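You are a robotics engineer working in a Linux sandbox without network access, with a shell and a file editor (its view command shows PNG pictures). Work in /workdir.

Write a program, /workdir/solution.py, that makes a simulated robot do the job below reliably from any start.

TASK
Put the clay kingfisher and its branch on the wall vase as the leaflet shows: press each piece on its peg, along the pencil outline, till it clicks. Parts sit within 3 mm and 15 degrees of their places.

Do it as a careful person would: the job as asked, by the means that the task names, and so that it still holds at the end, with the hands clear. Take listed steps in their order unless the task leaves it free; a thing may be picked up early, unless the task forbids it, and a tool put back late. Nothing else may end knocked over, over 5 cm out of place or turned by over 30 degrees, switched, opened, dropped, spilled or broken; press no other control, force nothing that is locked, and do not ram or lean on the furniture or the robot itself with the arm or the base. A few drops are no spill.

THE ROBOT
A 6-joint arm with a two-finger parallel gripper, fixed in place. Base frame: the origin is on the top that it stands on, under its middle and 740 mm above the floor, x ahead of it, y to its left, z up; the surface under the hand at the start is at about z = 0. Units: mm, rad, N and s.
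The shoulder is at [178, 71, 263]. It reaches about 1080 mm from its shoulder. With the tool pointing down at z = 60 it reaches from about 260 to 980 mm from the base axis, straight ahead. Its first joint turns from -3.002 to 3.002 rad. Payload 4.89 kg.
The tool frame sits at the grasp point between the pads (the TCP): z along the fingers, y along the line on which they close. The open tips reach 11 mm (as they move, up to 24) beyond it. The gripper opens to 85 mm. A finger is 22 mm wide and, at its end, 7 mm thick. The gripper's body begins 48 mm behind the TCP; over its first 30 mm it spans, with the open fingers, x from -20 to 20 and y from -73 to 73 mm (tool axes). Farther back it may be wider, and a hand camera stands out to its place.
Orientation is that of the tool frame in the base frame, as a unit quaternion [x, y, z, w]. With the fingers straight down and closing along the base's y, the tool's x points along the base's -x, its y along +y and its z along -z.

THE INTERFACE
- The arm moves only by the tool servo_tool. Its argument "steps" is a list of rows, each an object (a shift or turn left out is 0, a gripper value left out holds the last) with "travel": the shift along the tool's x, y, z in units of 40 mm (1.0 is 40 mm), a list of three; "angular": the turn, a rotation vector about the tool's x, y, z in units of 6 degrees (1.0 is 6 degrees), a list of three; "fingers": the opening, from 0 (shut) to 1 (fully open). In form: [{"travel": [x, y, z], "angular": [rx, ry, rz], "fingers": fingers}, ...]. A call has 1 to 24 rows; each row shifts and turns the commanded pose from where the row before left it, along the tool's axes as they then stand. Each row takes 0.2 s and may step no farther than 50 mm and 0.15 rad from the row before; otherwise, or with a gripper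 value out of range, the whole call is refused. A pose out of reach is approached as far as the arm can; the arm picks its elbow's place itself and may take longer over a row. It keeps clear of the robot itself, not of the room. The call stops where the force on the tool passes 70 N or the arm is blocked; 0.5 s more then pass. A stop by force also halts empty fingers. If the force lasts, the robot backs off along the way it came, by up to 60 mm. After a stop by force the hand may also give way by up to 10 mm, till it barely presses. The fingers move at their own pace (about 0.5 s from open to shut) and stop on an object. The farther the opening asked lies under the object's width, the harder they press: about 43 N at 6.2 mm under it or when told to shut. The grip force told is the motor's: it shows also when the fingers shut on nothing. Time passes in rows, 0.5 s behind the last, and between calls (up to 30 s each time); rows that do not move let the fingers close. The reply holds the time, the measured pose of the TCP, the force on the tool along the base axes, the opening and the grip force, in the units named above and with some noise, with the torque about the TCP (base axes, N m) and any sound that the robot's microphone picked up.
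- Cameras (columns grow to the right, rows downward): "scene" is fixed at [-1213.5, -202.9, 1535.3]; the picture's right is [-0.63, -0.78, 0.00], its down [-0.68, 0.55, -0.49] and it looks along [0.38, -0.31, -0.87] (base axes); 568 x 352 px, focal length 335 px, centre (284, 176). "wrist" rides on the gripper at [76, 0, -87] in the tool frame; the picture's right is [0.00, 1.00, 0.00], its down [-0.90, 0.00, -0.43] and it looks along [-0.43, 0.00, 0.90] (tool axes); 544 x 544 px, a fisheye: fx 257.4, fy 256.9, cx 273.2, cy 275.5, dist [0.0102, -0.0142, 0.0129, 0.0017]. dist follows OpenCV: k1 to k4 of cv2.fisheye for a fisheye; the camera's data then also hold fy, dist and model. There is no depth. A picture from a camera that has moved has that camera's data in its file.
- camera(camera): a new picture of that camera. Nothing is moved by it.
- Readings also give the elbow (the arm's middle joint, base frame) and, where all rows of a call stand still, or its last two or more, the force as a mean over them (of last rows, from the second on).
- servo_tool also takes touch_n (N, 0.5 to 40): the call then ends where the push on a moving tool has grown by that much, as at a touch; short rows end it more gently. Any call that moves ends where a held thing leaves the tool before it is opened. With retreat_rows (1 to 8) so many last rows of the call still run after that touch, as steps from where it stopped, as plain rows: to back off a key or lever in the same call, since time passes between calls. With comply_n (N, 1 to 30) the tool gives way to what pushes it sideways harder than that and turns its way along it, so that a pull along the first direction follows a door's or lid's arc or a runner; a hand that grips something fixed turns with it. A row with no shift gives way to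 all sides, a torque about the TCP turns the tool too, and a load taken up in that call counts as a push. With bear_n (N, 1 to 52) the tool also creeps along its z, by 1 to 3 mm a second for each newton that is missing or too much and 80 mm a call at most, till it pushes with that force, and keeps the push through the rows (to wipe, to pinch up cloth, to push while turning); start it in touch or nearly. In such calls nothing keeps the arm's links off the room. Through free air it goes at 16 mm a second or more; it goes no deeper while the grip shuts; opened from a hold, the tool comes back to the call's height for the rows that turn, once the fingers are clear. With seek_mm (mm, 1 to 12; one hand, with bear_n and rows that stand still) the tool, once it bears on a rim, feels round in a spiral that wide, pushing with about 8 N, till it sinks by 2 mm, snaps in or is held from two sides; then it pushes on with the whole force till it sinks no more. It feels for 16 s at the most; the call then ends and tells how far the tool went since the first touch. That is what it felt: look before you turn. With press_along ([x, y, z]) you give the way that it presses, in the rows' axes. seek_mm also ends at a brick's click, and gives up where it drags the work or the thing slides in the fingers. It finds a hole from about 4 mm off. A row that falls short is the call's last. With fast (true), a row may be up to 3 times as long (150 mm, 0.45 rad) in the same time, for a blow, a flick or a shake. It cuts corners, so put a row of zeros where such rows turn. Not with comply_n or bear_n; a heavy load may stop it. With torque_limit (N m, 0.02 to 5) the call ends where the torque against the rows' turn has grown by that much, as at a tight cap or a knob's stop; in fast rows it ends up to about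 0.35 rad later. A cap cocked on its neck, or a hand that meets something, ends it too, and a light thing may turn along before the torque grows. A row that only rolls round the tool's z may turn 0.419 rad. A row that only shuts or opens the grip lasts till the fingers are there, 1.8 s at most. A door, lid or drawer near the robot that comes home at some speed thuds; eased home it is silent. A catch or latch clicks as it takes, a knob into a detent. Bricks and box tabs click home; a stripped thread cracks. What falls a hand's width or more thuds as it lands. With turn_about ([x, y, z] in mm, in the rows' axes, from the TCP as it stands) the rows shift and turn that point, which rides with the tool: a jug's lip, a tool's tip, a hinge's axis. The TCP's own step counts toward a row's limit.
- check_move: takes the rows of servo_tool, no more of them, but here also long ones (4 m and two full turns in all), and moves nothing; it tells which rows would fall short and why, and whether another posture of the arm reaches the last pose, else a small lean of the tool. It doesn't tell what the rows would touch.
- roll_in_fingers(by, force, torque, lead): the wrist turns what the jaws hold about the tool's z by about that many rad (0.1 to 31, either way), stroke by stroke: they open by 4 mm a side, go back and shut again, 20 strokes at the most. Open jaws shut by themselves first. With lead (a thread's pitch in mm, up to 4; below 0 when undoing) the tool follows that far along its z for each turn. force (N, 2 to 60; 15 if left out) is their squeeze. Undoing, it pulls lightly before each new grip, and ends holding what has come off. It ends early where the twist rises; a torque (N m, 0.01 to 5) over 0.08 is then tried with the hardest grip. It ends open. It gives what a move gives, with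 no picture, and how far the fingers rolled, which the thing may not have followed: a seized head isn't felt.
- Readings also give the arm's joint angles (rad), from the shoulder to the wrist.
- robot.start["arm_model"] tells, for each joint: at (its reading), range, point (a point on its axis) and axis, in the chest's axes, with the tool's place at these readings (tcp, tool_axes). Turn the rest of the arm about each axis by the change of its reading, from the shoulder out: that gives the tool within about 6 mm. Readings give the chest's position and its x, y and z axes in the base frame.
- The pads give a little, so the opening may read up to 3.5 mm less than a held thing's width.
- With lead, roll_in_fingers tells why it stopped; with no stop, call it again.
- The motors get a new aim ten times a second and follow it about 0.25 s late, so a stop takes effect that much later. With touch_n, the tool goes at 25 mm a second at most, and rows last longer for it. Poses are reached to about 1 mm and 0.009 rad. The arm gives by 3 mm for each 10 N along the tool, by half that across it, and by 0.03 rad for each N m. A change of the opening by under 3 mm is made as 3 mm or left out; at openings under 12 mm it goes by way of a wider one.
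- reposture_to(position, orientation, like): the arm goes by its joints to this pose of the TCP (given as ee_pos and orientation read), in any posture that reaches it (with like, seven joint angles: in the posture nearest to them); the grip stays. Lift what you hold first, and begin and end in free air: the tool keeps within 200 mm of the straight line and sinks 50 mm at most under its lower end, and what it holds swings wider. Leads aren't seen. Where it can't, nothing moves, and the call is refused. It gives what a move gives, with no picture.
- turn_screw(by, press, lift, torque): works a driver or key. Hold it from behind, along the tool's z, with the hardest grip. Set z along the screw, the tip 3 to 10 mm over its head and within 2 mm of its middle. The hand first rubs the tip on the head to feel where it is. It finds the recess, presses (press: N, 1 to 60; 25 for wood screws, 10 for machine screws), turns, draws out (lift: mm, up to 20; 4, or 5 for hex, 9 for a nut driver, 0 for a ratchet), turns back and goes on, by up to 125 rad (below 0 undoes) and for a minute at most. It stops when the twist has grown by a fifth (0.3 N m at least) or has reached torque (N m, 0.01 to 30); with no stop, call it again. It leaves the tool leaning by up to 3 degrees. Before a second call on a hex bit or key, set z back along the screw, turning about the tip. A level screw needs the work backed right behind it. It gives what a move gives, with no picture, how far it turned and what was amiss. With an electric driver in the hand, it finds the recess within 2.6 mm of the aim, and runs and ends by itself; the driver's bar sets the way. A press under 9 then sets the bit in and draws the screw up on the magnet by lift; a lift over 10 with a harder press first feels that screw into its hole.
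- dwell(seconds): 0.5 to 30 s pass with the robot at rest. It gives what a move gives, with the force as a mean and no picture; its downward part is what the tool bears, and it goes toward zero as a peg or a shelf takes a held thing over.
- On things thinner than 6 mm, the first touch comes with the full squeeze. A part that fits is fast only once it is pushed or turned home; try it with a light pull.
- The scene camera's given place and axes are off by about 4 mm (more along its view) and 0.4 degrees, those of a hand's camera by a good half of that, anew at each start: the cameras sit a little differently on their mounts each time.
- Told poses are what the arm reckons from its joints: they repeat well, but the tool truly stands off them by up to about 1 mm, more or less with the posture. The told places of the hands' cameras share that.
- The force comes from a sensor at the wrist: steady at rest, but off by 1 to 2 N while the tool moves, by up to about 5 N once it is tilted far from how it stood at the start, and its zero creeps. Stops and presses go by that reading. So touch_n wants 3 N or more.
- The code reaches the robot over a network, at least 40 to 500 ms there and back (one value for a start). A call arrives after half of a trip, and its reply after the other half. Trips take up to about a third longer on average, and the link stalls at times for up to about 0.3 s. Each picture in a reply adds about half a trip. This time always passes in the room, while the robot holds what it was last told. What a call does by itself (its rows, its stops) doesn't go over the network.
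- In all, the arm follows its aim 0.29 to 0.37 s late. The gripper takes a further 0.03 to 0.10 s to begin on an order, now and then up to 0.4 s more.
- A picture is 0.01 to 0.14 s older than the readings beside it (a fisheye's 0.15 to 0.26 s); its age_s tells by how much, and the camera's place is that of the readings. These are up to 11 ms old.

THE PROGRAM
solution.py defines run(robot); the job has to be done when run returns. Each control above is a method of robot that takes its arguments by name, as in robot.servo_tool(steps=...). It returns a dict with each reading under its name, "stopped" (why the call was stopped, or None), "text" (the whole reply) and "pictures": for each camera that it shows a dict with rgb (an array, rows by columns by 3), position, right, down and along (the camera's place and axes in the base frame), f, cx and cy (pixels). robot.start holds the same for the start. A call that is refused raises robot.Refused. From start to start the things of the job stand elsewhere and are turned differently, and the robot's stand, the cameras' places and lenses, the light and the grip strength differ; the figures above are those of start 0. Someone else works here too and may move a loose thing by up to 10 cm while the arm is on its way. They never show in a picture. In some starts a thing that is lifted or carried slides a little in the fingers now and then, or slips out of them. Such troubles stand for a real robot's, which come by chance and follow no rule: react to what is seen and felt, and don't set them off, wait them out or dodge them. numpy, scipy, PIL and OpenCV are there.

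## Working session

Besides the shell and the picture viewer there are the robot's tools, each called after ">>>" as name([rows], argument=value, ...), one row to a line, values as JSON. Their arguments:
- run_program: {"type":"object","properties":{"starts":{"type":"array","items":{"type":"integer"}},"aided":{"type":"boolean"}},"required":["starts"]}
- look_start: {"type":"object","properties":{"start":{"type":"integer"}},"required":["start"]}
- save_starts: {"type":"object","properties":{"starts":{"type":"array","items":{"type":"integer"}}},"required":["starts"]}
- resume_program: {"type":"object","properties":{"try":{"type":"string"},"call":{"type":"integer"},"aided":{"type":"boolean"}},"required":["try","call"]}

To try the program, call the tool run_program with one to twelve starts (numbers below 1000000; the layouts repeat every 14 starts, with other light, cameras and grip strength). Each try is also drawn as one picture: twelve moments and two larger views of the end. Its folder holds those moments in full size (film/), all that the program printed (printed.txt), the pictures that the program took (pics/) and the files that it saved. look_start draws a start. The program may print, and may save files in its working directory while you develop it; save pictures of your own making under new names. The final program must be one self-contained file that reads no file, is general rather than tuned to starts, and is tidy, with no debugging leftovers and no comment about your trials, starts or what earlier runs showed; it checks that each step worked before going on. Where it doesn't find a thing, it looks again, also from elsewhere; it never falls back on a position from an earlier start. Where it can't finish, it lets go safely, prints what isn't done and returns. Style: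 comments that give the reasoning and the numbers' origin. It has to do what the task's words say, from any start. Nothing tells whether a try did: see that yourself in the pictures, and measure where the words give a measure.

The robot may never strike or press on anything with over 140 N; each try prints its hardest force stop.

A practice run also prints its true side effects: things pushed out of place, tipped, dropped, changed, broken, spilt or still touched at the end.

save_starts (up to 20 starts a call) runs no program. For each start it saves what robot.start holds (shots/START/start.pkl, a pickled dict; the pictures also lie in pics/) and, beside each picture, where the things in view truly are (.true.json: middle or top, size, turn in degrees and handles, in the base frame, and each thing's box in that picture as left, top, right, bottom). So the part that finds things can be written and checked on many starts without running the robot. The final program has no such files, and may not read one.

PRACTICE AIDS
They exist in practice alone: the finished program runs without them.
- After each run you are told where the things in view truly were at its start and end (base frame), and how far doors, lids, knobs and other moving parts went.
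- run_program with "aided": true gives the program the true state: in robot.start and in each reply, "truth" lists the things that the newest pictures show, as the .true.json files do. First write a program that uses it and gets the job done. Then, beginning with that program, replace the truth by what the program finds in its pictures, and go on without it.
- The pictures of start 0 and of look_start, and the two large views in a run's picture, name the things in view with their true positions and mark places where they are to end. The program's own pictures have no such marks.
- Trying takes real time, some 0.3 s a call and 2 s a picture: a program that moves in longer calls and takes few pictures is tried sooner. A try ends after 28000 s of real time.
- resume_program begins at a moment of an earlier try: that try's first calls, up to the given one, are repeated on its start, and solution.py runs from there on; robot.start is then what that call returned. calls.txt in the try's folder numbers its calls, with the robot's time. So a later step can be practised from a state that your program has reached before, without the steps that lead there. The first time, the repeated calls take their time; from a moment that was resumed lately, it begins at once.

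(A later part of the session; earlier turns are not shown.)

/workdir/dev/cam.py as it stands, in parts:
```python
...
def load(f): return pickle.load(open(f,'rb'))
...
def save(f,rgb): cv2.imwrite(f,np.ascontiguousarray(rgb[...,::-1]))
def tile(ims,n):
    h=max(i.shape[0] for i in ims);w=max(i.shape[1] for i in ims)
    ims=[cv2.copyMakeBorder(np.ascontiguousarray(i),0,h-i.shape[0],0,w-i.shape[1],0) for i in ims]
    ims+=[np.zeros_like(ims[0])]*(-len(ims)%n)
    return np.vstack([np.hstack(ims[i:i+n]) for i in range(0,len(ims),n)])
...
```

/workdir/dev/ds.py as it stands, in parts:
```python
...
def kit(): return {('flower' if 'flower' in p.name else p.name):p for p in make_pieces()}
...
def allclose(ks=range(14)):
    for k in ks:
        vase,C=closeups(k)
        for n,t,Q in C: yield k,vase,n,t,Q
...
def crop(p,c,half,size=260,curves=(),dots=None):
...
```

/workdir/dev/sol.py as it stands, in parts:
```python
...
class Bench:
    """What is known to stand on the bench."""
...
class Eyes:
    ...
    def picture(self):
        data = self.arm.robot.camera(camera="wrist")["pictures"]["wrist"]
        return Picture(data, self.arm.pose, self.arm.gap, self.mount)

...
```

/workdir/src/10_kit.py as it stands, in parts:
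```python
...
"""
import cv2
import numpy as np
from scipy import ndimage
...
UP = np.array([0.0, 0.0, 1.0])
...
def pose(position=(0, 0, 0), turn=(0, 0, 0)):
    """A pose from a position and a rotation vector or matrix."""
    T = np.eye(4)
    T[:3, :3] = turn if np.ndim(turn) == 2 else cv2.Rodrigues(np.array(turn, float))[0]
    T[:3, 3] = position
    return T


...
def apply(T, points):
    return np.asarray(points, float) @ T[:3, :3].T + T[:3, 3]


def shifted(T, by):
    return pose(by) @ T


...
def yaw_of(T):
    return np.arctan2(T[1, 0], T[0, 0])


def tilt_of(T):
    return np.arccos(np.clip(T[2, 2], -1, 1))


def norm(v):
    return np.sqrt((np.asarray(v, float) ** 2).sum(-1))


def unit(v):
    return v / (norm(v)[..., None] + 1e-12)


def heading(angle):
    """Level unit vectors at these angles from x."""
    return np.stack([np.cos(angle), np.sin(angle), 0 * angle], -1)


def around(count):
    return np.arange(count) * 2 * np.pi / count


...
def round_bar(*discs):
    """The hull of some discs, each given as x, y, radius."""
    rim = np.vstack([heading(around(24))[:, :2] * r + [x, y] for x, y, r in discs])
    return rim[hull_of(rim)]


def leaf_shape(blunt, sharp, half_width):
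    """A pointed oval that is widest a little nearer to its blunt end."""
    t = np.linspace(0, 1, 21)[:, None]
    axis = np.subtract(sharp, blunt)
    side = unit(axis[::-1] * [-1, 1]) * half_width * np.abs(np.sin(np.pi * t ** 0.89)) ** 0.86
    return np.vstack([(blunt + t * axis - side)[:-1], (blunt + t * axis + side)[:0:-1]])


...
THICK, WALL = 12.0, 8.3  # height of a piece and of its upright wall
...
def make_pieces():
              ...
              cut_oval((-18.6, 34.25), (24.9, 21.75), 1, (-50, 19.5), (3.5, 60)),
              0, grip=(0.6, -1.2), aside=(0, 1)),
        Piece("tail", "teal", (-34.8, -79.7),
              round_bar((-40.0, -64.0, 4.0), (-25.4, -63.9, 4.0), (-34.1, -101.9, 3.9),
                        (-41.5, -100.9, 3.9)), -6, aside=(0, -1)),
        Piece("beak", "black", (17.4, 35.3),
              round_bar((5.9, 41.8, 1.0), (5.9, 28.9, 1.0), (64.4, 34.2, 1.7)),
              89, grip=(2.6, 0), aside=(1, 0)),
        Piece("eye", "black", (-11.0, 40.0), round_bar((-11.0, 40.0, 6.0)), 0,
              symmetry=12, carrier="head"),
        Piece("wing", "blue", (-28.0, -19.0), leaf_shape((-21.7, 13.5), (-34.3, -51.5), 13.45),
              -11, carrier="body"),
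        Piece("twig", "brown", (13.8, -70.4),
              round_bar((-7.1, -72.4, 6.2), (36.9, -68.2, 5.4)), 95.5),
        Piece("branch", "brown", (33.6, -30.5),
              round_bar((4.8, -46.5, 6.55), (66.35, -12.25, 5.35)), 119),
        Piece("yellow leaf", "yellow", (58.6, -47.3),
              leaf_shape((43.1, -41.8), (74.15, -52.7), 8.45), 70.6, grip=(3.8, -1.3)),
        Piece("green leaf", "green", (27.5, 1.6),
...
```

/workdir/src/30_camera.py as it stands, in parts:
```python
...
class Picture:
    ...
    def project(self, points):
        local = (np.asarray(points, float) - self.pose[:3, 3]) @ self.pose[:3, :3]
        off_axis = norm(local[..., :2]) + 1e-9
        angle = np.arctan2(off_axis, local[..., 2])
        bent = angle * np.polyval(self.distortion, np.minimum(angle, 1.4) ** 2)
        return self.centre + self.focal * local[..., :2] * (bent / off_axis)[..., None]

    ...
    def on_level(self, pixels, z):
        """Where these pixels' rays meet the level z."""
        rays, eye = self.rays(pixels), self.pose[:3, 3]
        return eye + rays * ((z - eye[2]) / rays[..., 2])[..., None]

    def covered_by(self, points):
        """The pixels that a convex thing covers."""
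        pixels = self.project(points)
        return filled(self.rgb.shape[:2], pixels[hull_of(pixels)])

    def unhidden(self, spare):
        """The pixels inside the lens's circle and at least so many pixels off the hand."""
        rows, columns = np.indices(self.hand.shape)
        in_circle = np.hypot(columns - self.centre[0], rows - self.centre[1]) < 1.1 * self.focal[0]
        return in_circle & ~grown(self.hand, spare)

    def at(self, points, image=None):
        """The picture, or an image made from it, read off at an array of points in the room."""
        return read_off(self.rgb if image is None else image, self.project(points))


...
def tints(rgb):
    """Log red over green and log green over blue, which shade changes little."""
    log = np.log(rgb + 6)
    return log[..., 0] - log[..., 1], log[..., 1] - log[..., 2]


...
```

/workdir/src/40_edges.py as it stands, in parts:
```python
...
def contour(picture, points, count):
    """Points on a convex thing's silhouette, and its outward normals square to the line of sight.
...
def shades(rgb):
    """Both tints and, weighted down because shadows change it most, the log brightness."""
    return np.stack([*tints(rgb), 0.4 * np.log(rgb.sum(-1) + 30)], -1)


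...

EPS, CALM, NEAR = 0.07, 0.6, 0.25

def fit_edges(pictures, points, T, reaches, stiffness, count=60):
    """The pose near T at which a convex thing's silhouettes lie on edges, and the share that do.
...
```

View /tmp/a.png

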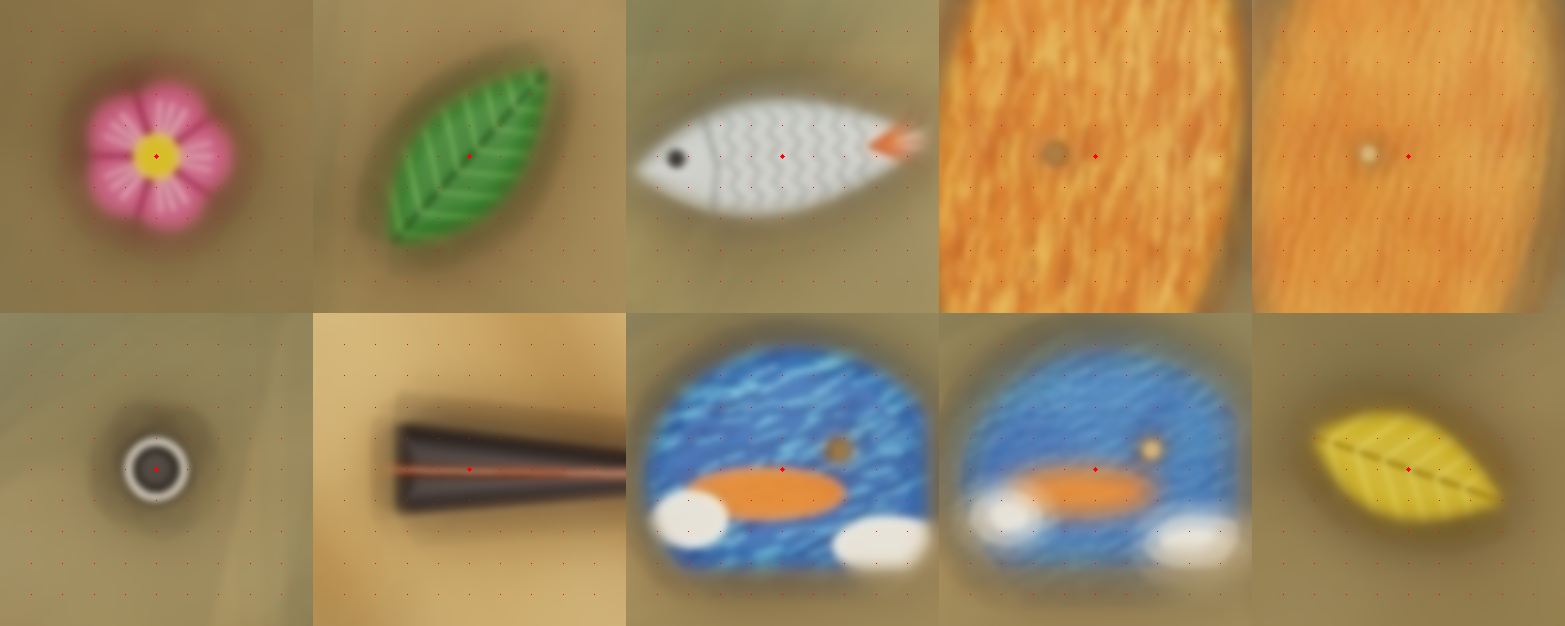

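```bash
cd /workdir; python - <<'E'
s=open('src/10_kit.py').read()
s=s.replace("(-11.0, 40.0), round_bar((-11.0, 40.0, 6.0))","(-11.6, 39.3), round_bar((-11.6, 39.3, 6.0))")
s=s.replace("(-28.0, -19.0), leaf_shape((-21.7, 13.5), (-34.3, -51.5), 13.45)","(-29.7, -16.7), leaf_shape((-23.4, 15.8), (-36.0, -49.2), 13.45)")
open('src/10_kit.py','w').write(s)
s=open('src/30_camera.py').read()
s=s.replace('''    def at(self, points''','''    @cached_property
    def edges(self):
        """Each pixel's edge as a complex number: up to 1 long, at twice its normal's angle."""
        shade = cv2.GaussianBlur(shades(self.rgb), (0, 0), 0.7)
        down, right = np.gradient(shade, axis=(0, 1))
        squares = (right + 1j * down) ** 2
        return ndimage.gaussian_filter(squares.sum(-1) / (abs(squares).sum(-1) + EDGE ** 2), 0.7)

    def at(self, points''')
open('src/30_camera.py','w').write(s)
s=open('src/10_kit.py').read()
s=s.replace('import cv2\n','from functools import cached_property\n\nimport cv2\n',1)
open('src/10_kit.py','w').write(s)
s=open('src/40_edges.py').read()
s=s.replace("EPS, CALM, NEAR = 0.07, 0.6, 0.25","EPS, CALM, NEAR, EDGE = 0.09, 0.6, 0.25, 0.035")
open('src/40_edges.py','w').write(s)
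E
cat > src/50_pieces.py <<'E'
# ---------------------------------------------------------------- recognising pieces

# The pieces' median tints in the hand camera.
TINTS = {"orange": (0.42, 0.85), "blue": (-0.55, -0.38), "teal": (-0.8, 0.0), "black": (0.15, 0.1),
         "brown": (0.52, 0.42), "yellow": (0.13, 1.25), "green": (-0.64, 0.8), "pink": (0.6, -0.25),
         "white": (0.01, 0.01)}


def likeness(rgb, colour):
    """From 0 to 1; glare may wash a colour out to about half, and shade deepen it as much."""
    tint, own = np.stack(tints(rgb), -1), np.array(TINTS[colour])
    nearest = np.clip(tint @ own / (own @ own), 0.55, 1.5)[..., None] * own
    return np.exp(-(norm(tint - nearest) / (0.17 + 0.15 * norm(nearest))) ** 2)


def likely_pixels(picture, piece):
    """Pixels amid many edges of the piece's colour, each with a weight; lone lines count little."""
    edges = picture.edges * likeness(picture.rgb, piece.colour) * picture.unhidden(5)
    size = 0.55 * piece.radius * picture.focal[0] / picture.pose[2, 3]
    total, cosine, sine = (cv2.GaussianBlur(a, (0, 0), size) for a in (abs(edges), edges.real, edges.imag))
    promise = total - 0.6 * np.hypot(cosine, sine)
    peaks = (promise == ndimage.maximum_filter(promise, int(2 * size) + 1)) & (promise > 0.015)
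    return list(zip(promise[peaks], np.argwhere(peaks)[:, ::-1]))


def match_piece(picture, piece, ground, rolls):
    """For each roll about its long axis, how well and where the piece fits near a point of the ground."""
    reach = int((7 + 0.45 * piece.radius) * picture.focal[0] / norm(ground - picture.pose[:3, 3]))
    padded = np.pad(picture.edges * picture.clear, 200 + reach)
    windows = np.lib.stride_tricks.sliding_window_view(padded, (2 * reach + 1,) * 2)
    matches = []
    for roll in rolls:
        rolled = pose(turn=roll * np.cross(piece.across, UP)) @ pose(-piece.middle)
        centre = ground - apply(rolled, piece.points)[:, 2].min() * UP
        best = (-np.inf, None)
        for yaw in around(int(max(16, 1.8 * piece.radius))):
            T = pose(centre, yaw * UP) @ rolled
            rim, normals = contour(picture, apply(T, piece.points), 48)
            pixels = picture.project(rim)
            facing = unit(picture.project(rim + 0.1 * normals) - pixels) @ [1, -1j]
            columns, rows = np.clip(np.rint(pixels).astype(int) + 200, 0, min(windows.shape[:2]) - 1).T
            score = np.tensordot(facing ** 2, windows[rows, columns], 1).real / len(rim)
            if score.max() > best[0]:
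                shift = np.array(np.unravel_index(score.argmax(), score.shape))[::-1] - reach
                there = picture.on_level(picture.project(centre) + shift, centre[2])
                best = (score.max(), shifted(T, there - centre))
        matches.append(best)
    return matches


def colour_share(picture, piece, T):
    """How much of what the piece would cover at T has its colour."""
    covered = picture.covered_by(apply(T, piece.points)) & (picture.clear > 0)
    return likeness(picture.rgb[covered], piece.colour).sum() / max(1, covered.sum())


def hole_depth(pictures, piece, T):
    """How much darker the upturned face is at the hole's place than round it, as a log ratio."""
    face = 0 if T[2, 2] < 0 else THICK
    rings = apply(T, heading(around(16)) * np.array([1.0, 3.6])[:, None, None] + face * UP)
    return np.mean([np.diff(np.log(np.median(p.at(rings).sum(-1), 1) + 20)) for p in pictures])


def fit_piece(pictures, piece, T):
    """The piece's pose near T, and how well it explains the pictures, from 0 to 1."""
    T, _ = fit_edges(pictures, piece.points, T, (6, 4, 3, 2, 1.5, 1.2), np.zeros(6))
    # Each picture is off by some 0.3 mm of its own, as much as tells a piece's ends apart.
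    own_shift = np.array([1, 1, 1, 1e4, 1e4, 1e4])
    return T, np.mean([fit_edges([p], piece.points, T, (1.2, 0.9), own_shift)[1] for p in pictures])


E
cat > /tmp/a.py <<'E'
from ds import *
import time
K=kit();R={}
for k,vase,n,t,Q in allclose():
    if len(Q)<3: continue
    pc=K[n];Q=Q[:3];t0=time.time();c=np.array(t['centre']);gz=6*round(t['foot_top_z'][0]/6)
    L=sorted(likely_pixels(Q[0],pc),key=lambda a:-a[0]);W=[Q[0].on_level(px,gz+6) for w,px in L]
    i=np.argmin([norm((w-c)[:2]) for w in W]);g=W[i]-6*UP
    M=match_piece(Q[0],pc,g,around(8));H=[]
    for j,(s,T) in enumerate(M):
        m=apply(T,pc.middle)
        for turn in (0,np.pi):
            T1,f=fit_piece(Q,pc,T@pose(pc.middle,turn*UP)@pose(-pc.middle))
            H.append(dict(j=j,s=s,T=T1,f=f,hole=hole_depth(Q,pc,T1),col=colour_share(Q[0],pc,T1)))
    R.setdefault(n,[]).append(dict(k=k,t=t,rank=i,w=L[i][0],d=norm((W[i]-c)[:2]),H=H,time=time.time()-t0))
pickle.dump(R,open('/tmp/hyp.pk','wb'))
E
time dev/py /tmp/a.py
cat > /tmp/b.py <<'E'
from ds import *
K=kit();R=pickle.load(open('/tmp/hyp.pk','rb'))
def right(pc,t,T):
    dy=(np.degrees(yaw_of(T))-t['yaw']+180/pc.symmetry)%(360/pc.symmetry)-180/pc.symmetry
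    return abs(np.degrees(tilt_of(T))-t['tilt'])<12 and (abs(dy)<10 or pc.name=='eye')
for n,v in R.items():
    pc=K[n];rows=[]
    for r in v:
        G=[h for h in r['H'] if right(pc,r['t'],h['T'])];B=[h for h in r['H'] if not right(pc,r['t'],h['T'])]
        if not G: print('  none',n,r['k'],r['t'],[(round(h['f'],2),round(np.degrees(tilt_of(h['T']))),round(np.degrees(yaw_of(h['T'])))) for h in r['H']]);continue
        g=max(G,key=lambda h:h['f']);same=[h['f'] for h in B if h['T'][2,2]*g['T'][2,2]>0];oth=[h['f'] for h in B if h['T'][2,2]*g['T'][2,2]<0]
        rows.append([r['rank'],r['w'],r['d'],max(h['s'] for h in r['H']),g['col'],g['f'],g['f']-max(same,default=0),g['f']-max(oth,default=0),g['hole'] if r['t']['tilt']<90 else 0,r['time']])
        if r['t']['tilt']>0 or min(rows[-1][6:8])<0.02: print('  ',n,r['k'],r['t']['tilt'],round(np.degrees(tilt_of(g['T']))),np.round(rows[-1],2))
    print(n.ljust(12),'min',np.min(rows,0).round(2),'max',np.max(rows,0).round(2))
E
dev/py /tmp/b.py
```

```text
   branch 0 0 0 [ 0.    0.06 14.39  0.78  0.88  0.86  0.29  0.   -0.08  0.87]
   branch 1 0 2 [ 0.    0.08  1.89  0.77  0.85  0.82  0.34 -0.06 -0.07  0.8 ]
   branch 2 0 1 [ 1.    0.06  1.8   0.92  0.9   0.74  0.24 -0.01 -0.14  0.82]
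   branch 3 0 3 [ 0.    0.08  0.73  0.93  0.94  0.74  0.25 -0.04 -0.16  0.86]
   branch 4 0 3 [ 0.    0.08  5.46  0.66  0.93  0.72  0.28 -0.05 -0.11  0.84]
   branch 5 0 1 [ 0.    0.09 19.68  0.62  0.9   0.82  0.24 -0.05 -0.06  0.84]
   branch 6 11 12 [ 1.    0.09 22.94  0.8   0.93  0.67  0.2  -0.01 -0.1   0.82]
   branch 8 0 3 [ 1.    0.06  7.63  0.9   0.74  0.77  0.24 -0.01 -0.14  0.84]
   branch 9 13 12 [ 0.    0.1  15.56  0.85  0.81  0.75  0.28 -0.04 -0.04  0.81]
   branch 10 0 3 [ 0.    0.06  4.57  0.91  0.91  0.72  0.28  0.01 -0.13  0.82]
  none branch 11 {'name': 'long clay branch', 'centre': [805.0, 81.0, 18.0], 'size': [74.0, 46.0, 12.0], 'yaw': 164.0, 'tilt': 0, 'foot_top_z': [12.0, 24.0]} [(0.27, 4, -117), (0.28, 7, 65), (0.25, 47, 73), (0.25, 43, -110), (0.29, 87, 12), (0.27, 87, -169), (0.21, 139, 117), (0.24, 135, -60), (0.34, 164, -56), (0.3, 173, 123), (0.24, 129, -62), (0.21, 136, 116), (0.26, 84, -90), (0.23, 83, 91), (0.25, 47, -108), (0.25, 51, 75)]
   branch 12 0 1 [ 1.    0.08 11.2   0.78  0.94  0.73  0.25 -0.06 -0.05  0.86]
   branch 13 0 3 [ 0.    0.08  5.96  0.66  0.91  0.66  0.22 -0.07 -0.11  0.89]
branch       min [ 0.    0.06  0.73  0.62  0.74  0.66  0.2  -0.07 -0.16  0.8 ] max [ 2.    0.1  22.94  0.93  0.96  0.86  0.34  0.03 -0.04  0.89]
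   flower 0 0 3 [ 0.    0.38  2.67  0.93  0.73  0.75  0.15 -0.    0.07  0.47]
   flower 0 0 1 [ 1.    0.29  3.71  0.95  0.66  0.72  0.15 -0.01  0.06  0.46]
   flower 1 0 6 [ 0.    0.32  3.35  0.95  0.68  0.77  0.25 -0.02  0.07  0.43]
   flower 1 0 5 [0.   0.32 3.19 0.94 0.68 0.72 0.12 0.   0.05 0.44]
   flower 1 0 4 [0.   0.27 1.98 0.9  0.63 0.74 0.15 0.01 0.05 0.44]
   flower 2 0 4 [ 0.    0.28  2.79  0.95  0.59  0.76  0.19 -0.01  0.05  0.43]
  none flower 2 {'name': 'pink clay flower', 'centre': [716.0, 76.0, 12.0], 'size': [24.0, 24.0, 12.0], 'yaw': -125.0, 'tilt': 41, 'foot_top_z': [-4.0, 27.0]} [(0.59, 16, -131), (0.6, 18, 16), (0.82, 41, -67), (0.82, 41, 148), (0.37, 93, 128), (0.36, 96, -66), (0.78, 141, 15), (0.78, 142, -127), (0.59, 175, -62), (0.39, 171, 107), (0.78, 142, -127), (0.78, 142, 14), (0.39, 95, -36), (0.4, 97, 121), (0.59, 13, -61), (0.59, 13, 156)]
   flower 2 31 31 [0.   0.36 3.55 0.91 0.71 0.77 0.15 0.02 0.05 0.46]
   flower 3 0 3 [1.   0.3  3.46 0.95 0.56 0.77 0.25 0.01 0.06 0.47]
   flower 3 0 6 [0.   0.26 4.55 0.94 0.54 0.75 0.23 0.   0.01 0.46]
   flower 3 0 4 [ 0.    0.33  3.71  0.94  0.72  0.78  0.13 -0.01  0.05  0.46]
   flower 4 0 5 [1.   0.34 4.29 0.95 0.73 0.78 0.21 0.01 0.07 0.45]
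   flower 4 0 3 [1.   0.34 2.52 0.95 0.71 0.77 0.26 0.01 0.1  0.46]
   flower 4 0 2 [0.   0.37 4.01 0.96 0.81 0.85 0.28 0.   0.07 0.45]
   flower 5 0 1 [0.   0.34 4.5  0.95 0.72 0.81 0.16 0.01 0.09 0.46]
   flower 6 0 1 [ 0.    0.37  4.48  0.95  0.8   0.8   0.25 -0.02  0.07  0.44]
   flower 6 0 5 [ 0.    0.37  3.21  0.94  0.76  0.82  0.17 -0.01  0.09  0.44]
   flower 6 180 178 [0.   0.36 2.73 0.91 0.82 0.7  0.31 0.03 0.   0.45]
   flower 7 0 3 [ 0.    0.3   3.92  0.95  0.65  0.74  0.2  -0.    0.06  0.47]
   flower 7 0 3 [0.   0.28 2.52 0.94 0.59 0.79 0.22 0.02 0.04 0.45]
   flower 7 0 4 [ 0.    0.32  2.81  0.94  0.65  0.72  0.19 -0.    0.02  0.44]
   flower 8 0 2 [0.   0.28 4.73 0.92 0.63 0.8  0.2  0.01 0.02 0.45]
   flower 8 0 4 [0.   0.24 4.23 0.92 0.55 0.78 0.28 0.01 0.03 0.47]
   flower 8 0 3 [ 0.    0.37  2.43  0.96  0.77  0.81  0.2  -0.    0.1   0.46]
   flower 9 0 3 [0.   0.33 1.27 0.95 0.72 0.77 0.15 0.01 0.1  0.46]
   flower 9 0 2 [0.   0.33 2.66 0.96 0.73 0.81 0.21 0.01 0.07 0.46]
   flower 10 0 3 [0.   0.39 3.04 0.95 0.77 0.68 0.13 0.01 0.05 0.45]
   flower 10 0 2 [1.   0.38 4.76 0.94 0.79 0.76 0.15 0.01 0.06 0.45]
   flower 10 0 3 [1.   0.39 4.94 0.94 0.8  0.7  0.13 0.02 0.08 0.45]
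   flower 11 0 6 [0.   0.31 3.99 0.94 0.63 0.8  0.2  0.01 0.04 0.46]
   flower 11 0 4 [ 0.    0.35  2.59  0.93  0.72  0.78  0.21 -0.02  0.04  0.45]
   flower 11 0 4 [ 0.    0.35  2.93  0.94  0.73  0.76  0.16 -0.01  0.04  0.45]
   flower 13 0 1 [1.   0.36 2.36 0.95 0.8  0.78 0.21 0.01 0.1  0.46]
   flower 13 0 3 [0.   0.37 2.23 0.94 0.79 0.75 0.18 0.01 0.1  0.46]
   flower 13 0 3 [0.   0.38 2.08 0.94 0.8  0.79 0.2  0.01 0.09 0.45]
flower       min [ 0.    0.24  1.27  0.9   0.54  0.68  0.12 -0.02  0.    0.43] max [1.   0.39 6.15 0.96 0.82 0.85 0.31 0.03 0.1  0.48]
   twig 0 0 1 [ 0.    0.09  5.34  0.91  0.74  0.74  0.21 -0.03 -0.13  0.65]
   twig 1 0 2 [ 0.    0.09  2.02  0.71  0.77  0.77  0.21 -0.05 -0.11  0.59]
   twig 2 0 4 [ 2.    0.1   4.34  0.84  0.79  0.72  0.21  0.02 -0.14  0.62]
   twig 4 21 20 [ 0.    0.12 10.    0.78  0.87  0.73  0.18  0.06 -0.07  0.61]
   twig 5 0 2 [ 1.    0.1   5.01  0.77  0.91  0.74  0.17 -0.02 -0.17  0.65]
   twig 6 0 3 [ 1.    0.09  0.6   0.86  0.92  0.69  0.16 -0.   -0.13  0.62]
   twig 7 0 1 [ 0.    0.11  5.15  0.67  0.88  0.81  0.29 -0.01 -0.19  0.63]
   twig 9 0 2 [ 1.    0.13  4.21  0.82  0.79  0.79  0.23 -0.03 -0.1   0.62]
   twig 11 18 18 [ 0.    0.13 17.16  0.79  0.76  0.77  0.21  0.01 -0.06  0.64]
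   twig 12 0 2 [ 1.    0.1   2.9   0.86  0.92  0.74  0.21 -0.   -0.17  0.66]
   twig 13 0 3 [ 2.    0.11  5.62  0.7   0.89  0.8   0.25 -0.02 -0.12  0.64]
twig         min [ 0.    0.09  0.6   0.67  0.74  0.69  0.16 -0.05 -0.19  0.59] max [ 2.    0.13 17.16  0.91  0.92  0.81  0.29  0.06 -0.06  0.66]
   yellow leaf 0 37 36 [0.   0.43 3.04 0.8  0.97 0.77 0.23 0.03 0.07 0.49]
   yellow leaf 1 0 2 [ 0.    0.3   3.45  0.82  0.99  0.82  0.33 -0.01  0.04  0.49]
   yellow leaf 2 0 3 [ 0.    0.31  3.58  0.73  0.99  0.81  0.29 -0.01  0.02  0.52]
   yellow leaf 3 0 1 [0.   0.29 3.11 0.9  0.96 0.81 0.3  0.02 0.07 0.52]
   yellow leaf 4 0 5 [0.   0.34 4.15 0.74 0.97 0.75 0.26 0.01 0.05 0.51]
   yellow leaf 5 0 2 [0.   0.31 3.33 0.82 0.95 0.79 0.29 0.02 0.05 0.51]
   yellow leaf 7 0 0 [ 0.    0.31  2.46  0.74  0.94  0.8   0.29 -0.01  0.06  0.52]
   yellow leaf 8 0 2 [0.   0.24 1.37 0.82 0.94 0.85 0.24 0.01 0.05 0.5 ]
   yellow leaf 9 0 2 [0.   0.37 2.28 0.7  0.96 0.81 0.25 0.01 0.03 0.49]
   yellow leaf 10 0 3 [0.   0.34 3.42 0.73 0.98 0.7  0.23 0.01 0.08 0.49]
   yellow leaf 11 0 7 [0.   0.22 6.58 0.65 0.61 0.72 0.27 0.02 0.07 0.51]
   yellow leaf 12 0 2 [ 0.    0.26  4.02  0.86  0.98  0.83  0.3  -0.01  0.03  0.52]
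   yellow leaf 13 0 1 [0.   0.35 3.46 0.76 0.98 0.78 0.25 0.   0.03 0.52]
yellow leaf  min [ 0.    0.22  0.68  0.65  0.61  0.7   0.23 -0.01  0.02  0.48] max [0.   0.43 6.58 0.9  0.99 0.85 0.33 0.04 0.08 0.52]
   green leaf 0 0 5 [ 0.    0.2   4.27  0.88  0.93  0.74  0.22 -0.04  0.06  0.52]
   green leaf 1 0 3 [0.   0.2  3.53 0.86 0.79 0.79 0.33 0.   0.13 0.5 ]
   green leaf 2 0 2 [ 0.    0.19  4.51  0.83  0.79  0.8   0.31 -0.01  0.2   0.52]
   green leaf 3 0 1 [0.   0.13 0.98 0.92 0.64 0.87 0.36 0.01 0.13 0.55]
   green leaf 4 180 179 [0.   0.25 1.26 0.74 0.92 0.67 0.25 0.03 0.   0.53]
   green leaf 5 0 2 [ 0.    0.18  3.87  0.82  0.85  0.82  0.38 -0.02  0.08  0.53]
   green leaf 6 0 2 [ 0.    0.2   3.06  0.9   0.82  0.86  0.4  -0.01  0.18  0.53]
   green leaf 7 0 6 [ 0.    0.29  0.21  0.75  0.98  0.65  0.16 -0.02  0.07  0.54]
   green leaf 8 0 4 [0.   0.24 3.86 0.83 0.88 0.76 0.25 0.01 0.15 0.54]
   green leaf 9 0 1 [0.   0.18 1.88 0.83 0.77 0.83 0.36 0.01 0.17 0.54]
   green leaf 10 0 1 [0.   0.17 3.42 0.87 0.86 0.81 0.29 0.   0.15 0.51]
   green leaf 11 0 5 [ 0.    0.24  2.74  0.82  0.81  0.78  0.34 -0.01  0.13  0.52]
   green leaf 12 0 3 [ 0.    0.23  4.48  0.8   0.91  0.72  0.22 -0.02  0.16  0.56]
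green leaf   min [ 0.    0.13  0.21  0.74  0.64  0.65  0.16 -0.04  0.    0.5 ] max [0.   0.29 4.51 0.92 0.98 0.87 0.4  0.03 0.2  0.56]
   fish 0 0 4 [ 0.    0.05 11.95  0.55  0.95  0.48  0.04 -0.02  0.    0.59]
   fish 1 0 3 [3.   0.06 5.57 0.77 0.67 0.68 0.24 0.01 0.   0.58]
   fish 2 0 1 [ 0.    0.06  8.86  0.65  0.8   0.71  0.31  0.01 -0.    0.62]
   fish 3 20 20 [ 0.    0.11  3.25  0.76  0.78  0.69  0.27 -0.    0.01  0.6 ]
   fish 4 0 3 [ 0.    0.08  4.07  0.76  0.76  0.7   0.24  0.01 -0.    0.61]
   fish 5 0 4 [ 0.    0.09  5.65  0.85  0.79  0.81  0.28  0.   -0.01  0.59]
   fish 8 0 1 [ 2.    0.06 11.27  0.48  0.9   0.62  0.26  0.01  0.02  0.59]
   fish 9 0 2 [ 0.    0.06 10.9   0.68  0.92  0.63  0.26 -0.01  0.01  0.61]
   fish 10 0 1 [ 1.    0.07 11.1   0.63  0.85  0.63  0.27  0.02  0.    0.58]
   fish 11 180 170 [3.   0.11 2.78 0.79 0.9  0.76 0.34 0.   0.   0.62]
   fish 12 0 4 [ 0.    0.06  9.7   0.65  0.91  0.65  0.21 -0.    0.    0.63]
   fish 13 0 1 [ 1.    0.06 11.53  0.54  0.89  0.61  0.21  0.02  0.    0.59]
fish         min [ 0.    0.05  2.78  0.48  0.67  0.48  0.04 -0.02 -0.01  0.58] max [ 3.    0.11 11.95  0.85  0.95  0.81  0.34  0.02  0.02  0.63]
   tail 0 46 44 [0.   0.21 4.13 0.88 0.81 0.63 0.11 0.13 0.01 0.58]
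   tail 11 35 33 [0.   0.18 7.71 0.89 0.76 0.71 0.17 0.24 0.01 0.59]
tail         min [ 0.    0.14  4.13  0.81  0.67  0.63  0.11  0.13 -0.02  0.56] max [ 0.    0.21 14.45  0.96  0.98  0.87  0.35  0.27  0.06  0.61]
   body 1 10 9 [ 0.    0.23 14.98  0.79  0.82  0.81  0.44  0.25  0.01  0.85]
   body 4 14 12 [0.   0.22 8.18 0.72 0.89 0.81 0.4  0.26 0.02 0.87]
   body 8 15 14 [ 0.    0.12 10.48  0.59  0.55  0.76  0.41  0.32 -0.01  0.83]
   body 13 14 14 [ 0.    0.23 14.31  0.69  0.95  0.78  0.31  0.3   0.01  0.82]
body         min [ 0.    0.12  2.75  0.59  0.55  0.69  0.25  0.22 -0.01  0.81] max [ 1.    0.25 25.09  0.93  0.97  0.87  0.48  0.36  0.04  0.93]
   eye 1 0 7 [1.   0.43 1.66 0.83 0.61 0.66 0.66 0.01 0.76 0.38]
   eye 4 0 5 [ 0.    0.46  2.53  0.82  0.65  0.65  0.18 -0.02  0.4   0.42]
   eye 6 0 2 [0.   0.46 1.72 0.77 0.75 0.62 0.25 0.01 0.55 0.41]
   eye 8 0 3 [0.   0.43 1.29 0.77 0.66 0.64 0.22 0.01 0.38 0.41]
   eye 9 0 6 [ 0.    0.56  1.28  0.81  0.85  0.64  0.25 -0.01  0.36  0.41]
   eye 10 0 3 [0.   0.52 2.08 0.87 0.78 0.59 0.18 0.01 1.07 0.41]
   eye 11 0 6 [ 0.    0.52  0.43  0.77  0.77  0.67  0.67 -0.    0.2   0.41]
   eye 12 0 4 [0.   0.48 2.16 0.86 0.77 0.6  0.6  0.01 0.54 0.42]
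   eye 13 0 6 [0.   0.51 1.48 0.84 0.79 0.68 0.68 0.02 0.4  0.4 ]
eye          min [ 0.    0.4   0.43  0.72  0.61  0.59  0.18 -0.02  0.16  0.38] max [1.   0.56 2.96 0.87 0.86 0.71 0.71 0.05 1.07 0.42]
   beak 1 0 3 [ 0.    0.05 12.44  0.69  0.6   0.78  0.33 -0.01 -0.23  0.7 ]
   beak 3 0 2 [ 0.    0.06  7.75  0.62  0.58  0.81  0.35 -0.03 -0.22  0.73]
   beak 4 0 1 [ 2.    0.07 13.31  0.66  0.61  0.83  0.33  0.01 -0.2   0.71]
   beak 7 0 3 [ 1.    0.05 10.7   0.61  0.51  0.74  0.27 -0.05 -0.29  0.67]
   beak 8 0 1 [ 0.    0.09 11.42  0.55  0.86  0.79  0.35  0.02 -0.18  0.69]
   beak 9 0 1 [ 2.    0.06  8.92  0.74  0.66  0.81  0.31 -0.   -0.27  0.72]
   beak 10 0 1 [ 1.    0.07 10.43  0.64  0.65  0.8   0.31 -0.   -0.3   0.7 ]
   beak 11 0 2 [ 2.    0.06  8.07  0.85  0.58  0.81  0.25  0.01 -0.26  0.7 ]
   beak 13 0 1 [ 0.    0.08 15.33  0.59  0.71  0.82  0.33  0.01 -0.29  0.69]
beak         min [ 0.    0.05  7.75  0.55  0.51  0.72  0.25 -0.05 -0.3   0.67] max [ 2.    0.09 15.87  0.85  0.86  0.87  0.39  0.06 -0.11  0.73]
head         min [ 0.    0.12  7.58  0.82  0.45  0.68  0.17  0.14 -0.03  0.56] max [ 0.    0.2  15.43  0.93  0.66  0.82  0.5   0.26  0.01  0.63]
   wing 0 0 1 [ 0.    0.1   1.33  0.85  0.7   0.78  0.42 -0.02 -0.03  0.67]
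  none wing 1 {'name': 'clay kingfisher wing', 'centre': [632.0, 62.0, 16.0], 'size': [28.0, 65.0, 12.0], 'yaw': -8.0, 'tilt': 21, 'foot_top_z': [-2.0, 34.0]} [(0.45, 27, 6), (0.32, 5, -175), (0.45, 41, 9), (0.4, 32, -178), (0.41, 62, 14), (0.36, 73, -158), (0.4, 148, -22), (0.45, 141, 161), (0.47, 166, 153), (0.4, 163, -29), (0.45, 142, 161), (0.4, 149, -22), (0.4, 115, 146), (0.37, 106, -45), (0.39, 31, -178), (0.46, 40, 8)]
   wing 2 0 4 [ 0.    0.1   1.97  0.74  0.8   0.78  0.33  0.   -0.09  0.75]
   wing 3 0 2 [ 0.    0.13  2.11  0.88  0.86  0.77  0.3  -0.01 -0.12  0.74]
   wing 4 0 2 [ 0.    0.1   2.68  0.87  0.68  0.75  0.23 -0.01 -0.03  0.73]
   wing 5 0 1 [ 0.    0.11  1.8   0.9   0.66  0.82  0.29  0.01 -0.03  0.74]
   wing 6 0 3 [ 0.    0.13  1.98  0.84  0.86  0.77  0.21  0.01 -0.1   0.71]
   wing 7 0 1 [ 1.    0.12  1.68  0.8   0.82  0.71  0.28  0.01 -0.04  0.69]
   wing 8 0 5 [ 0.    0.12  2.71  0.9   0.76  0.8   0.21  0.01 -0.02  0.7 ]
   wing 10 0 2 [ 0.    0.12  1.29  0.77  0.88  0.73  0.34 -0.   -0.06  0.72]
   wing 11 0 2 [ 0.    0.09  3.59  0.89  0.64  0.7   0.33  0.02 -0.01  0.72]
   wing 12 0 2 [ 0.    0.12  0.74  0.87  0.86  0.82  0.32 -0.02 -0.01  0.75]
   wing 13 0 8 [ 0.    0.13  3.5   0.86  0.77  0.71  0.35 -0.01 -0.03  0.7 ]
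wing         min [ 0.    0.09  0.74  0.74  0.64  0.7   0.2  -0.02 -0.12  0.67] max [ 1.    0.13  3.59  0.9   0.88  0.82  0.42  0.02 -0.01  0.75]
real	1m56.749s
user	1m55.911s
sys	0m0.708s
```

```bash
cd /workdir
cat > /tmp/a.py <<'E'
from ds import *
K=kit();R=pickle.load(open('/tmp/hyp.pk','rb'));ims=[]
for k,vase,n,t,Q in allclose([0,1]):
    if (k,n) not in((1,'wing'),(0,'fish'),(0,'tail')): continue
    r=[r for r in R[n] if r['k']==k][0];T=max(r['H'],key=lambda h:h['f'])['T'];pc=K[n]
    for q in Q: ims.append(crop(q,apply(T,pc.middle),pc.radius+8,265,[contour(q,apply(T,pc.points),40)[0]]))
save('/tmp/a.png',tile(ims,4))
E
dev/py /tmp/a.py
```

```text
(no output)
```

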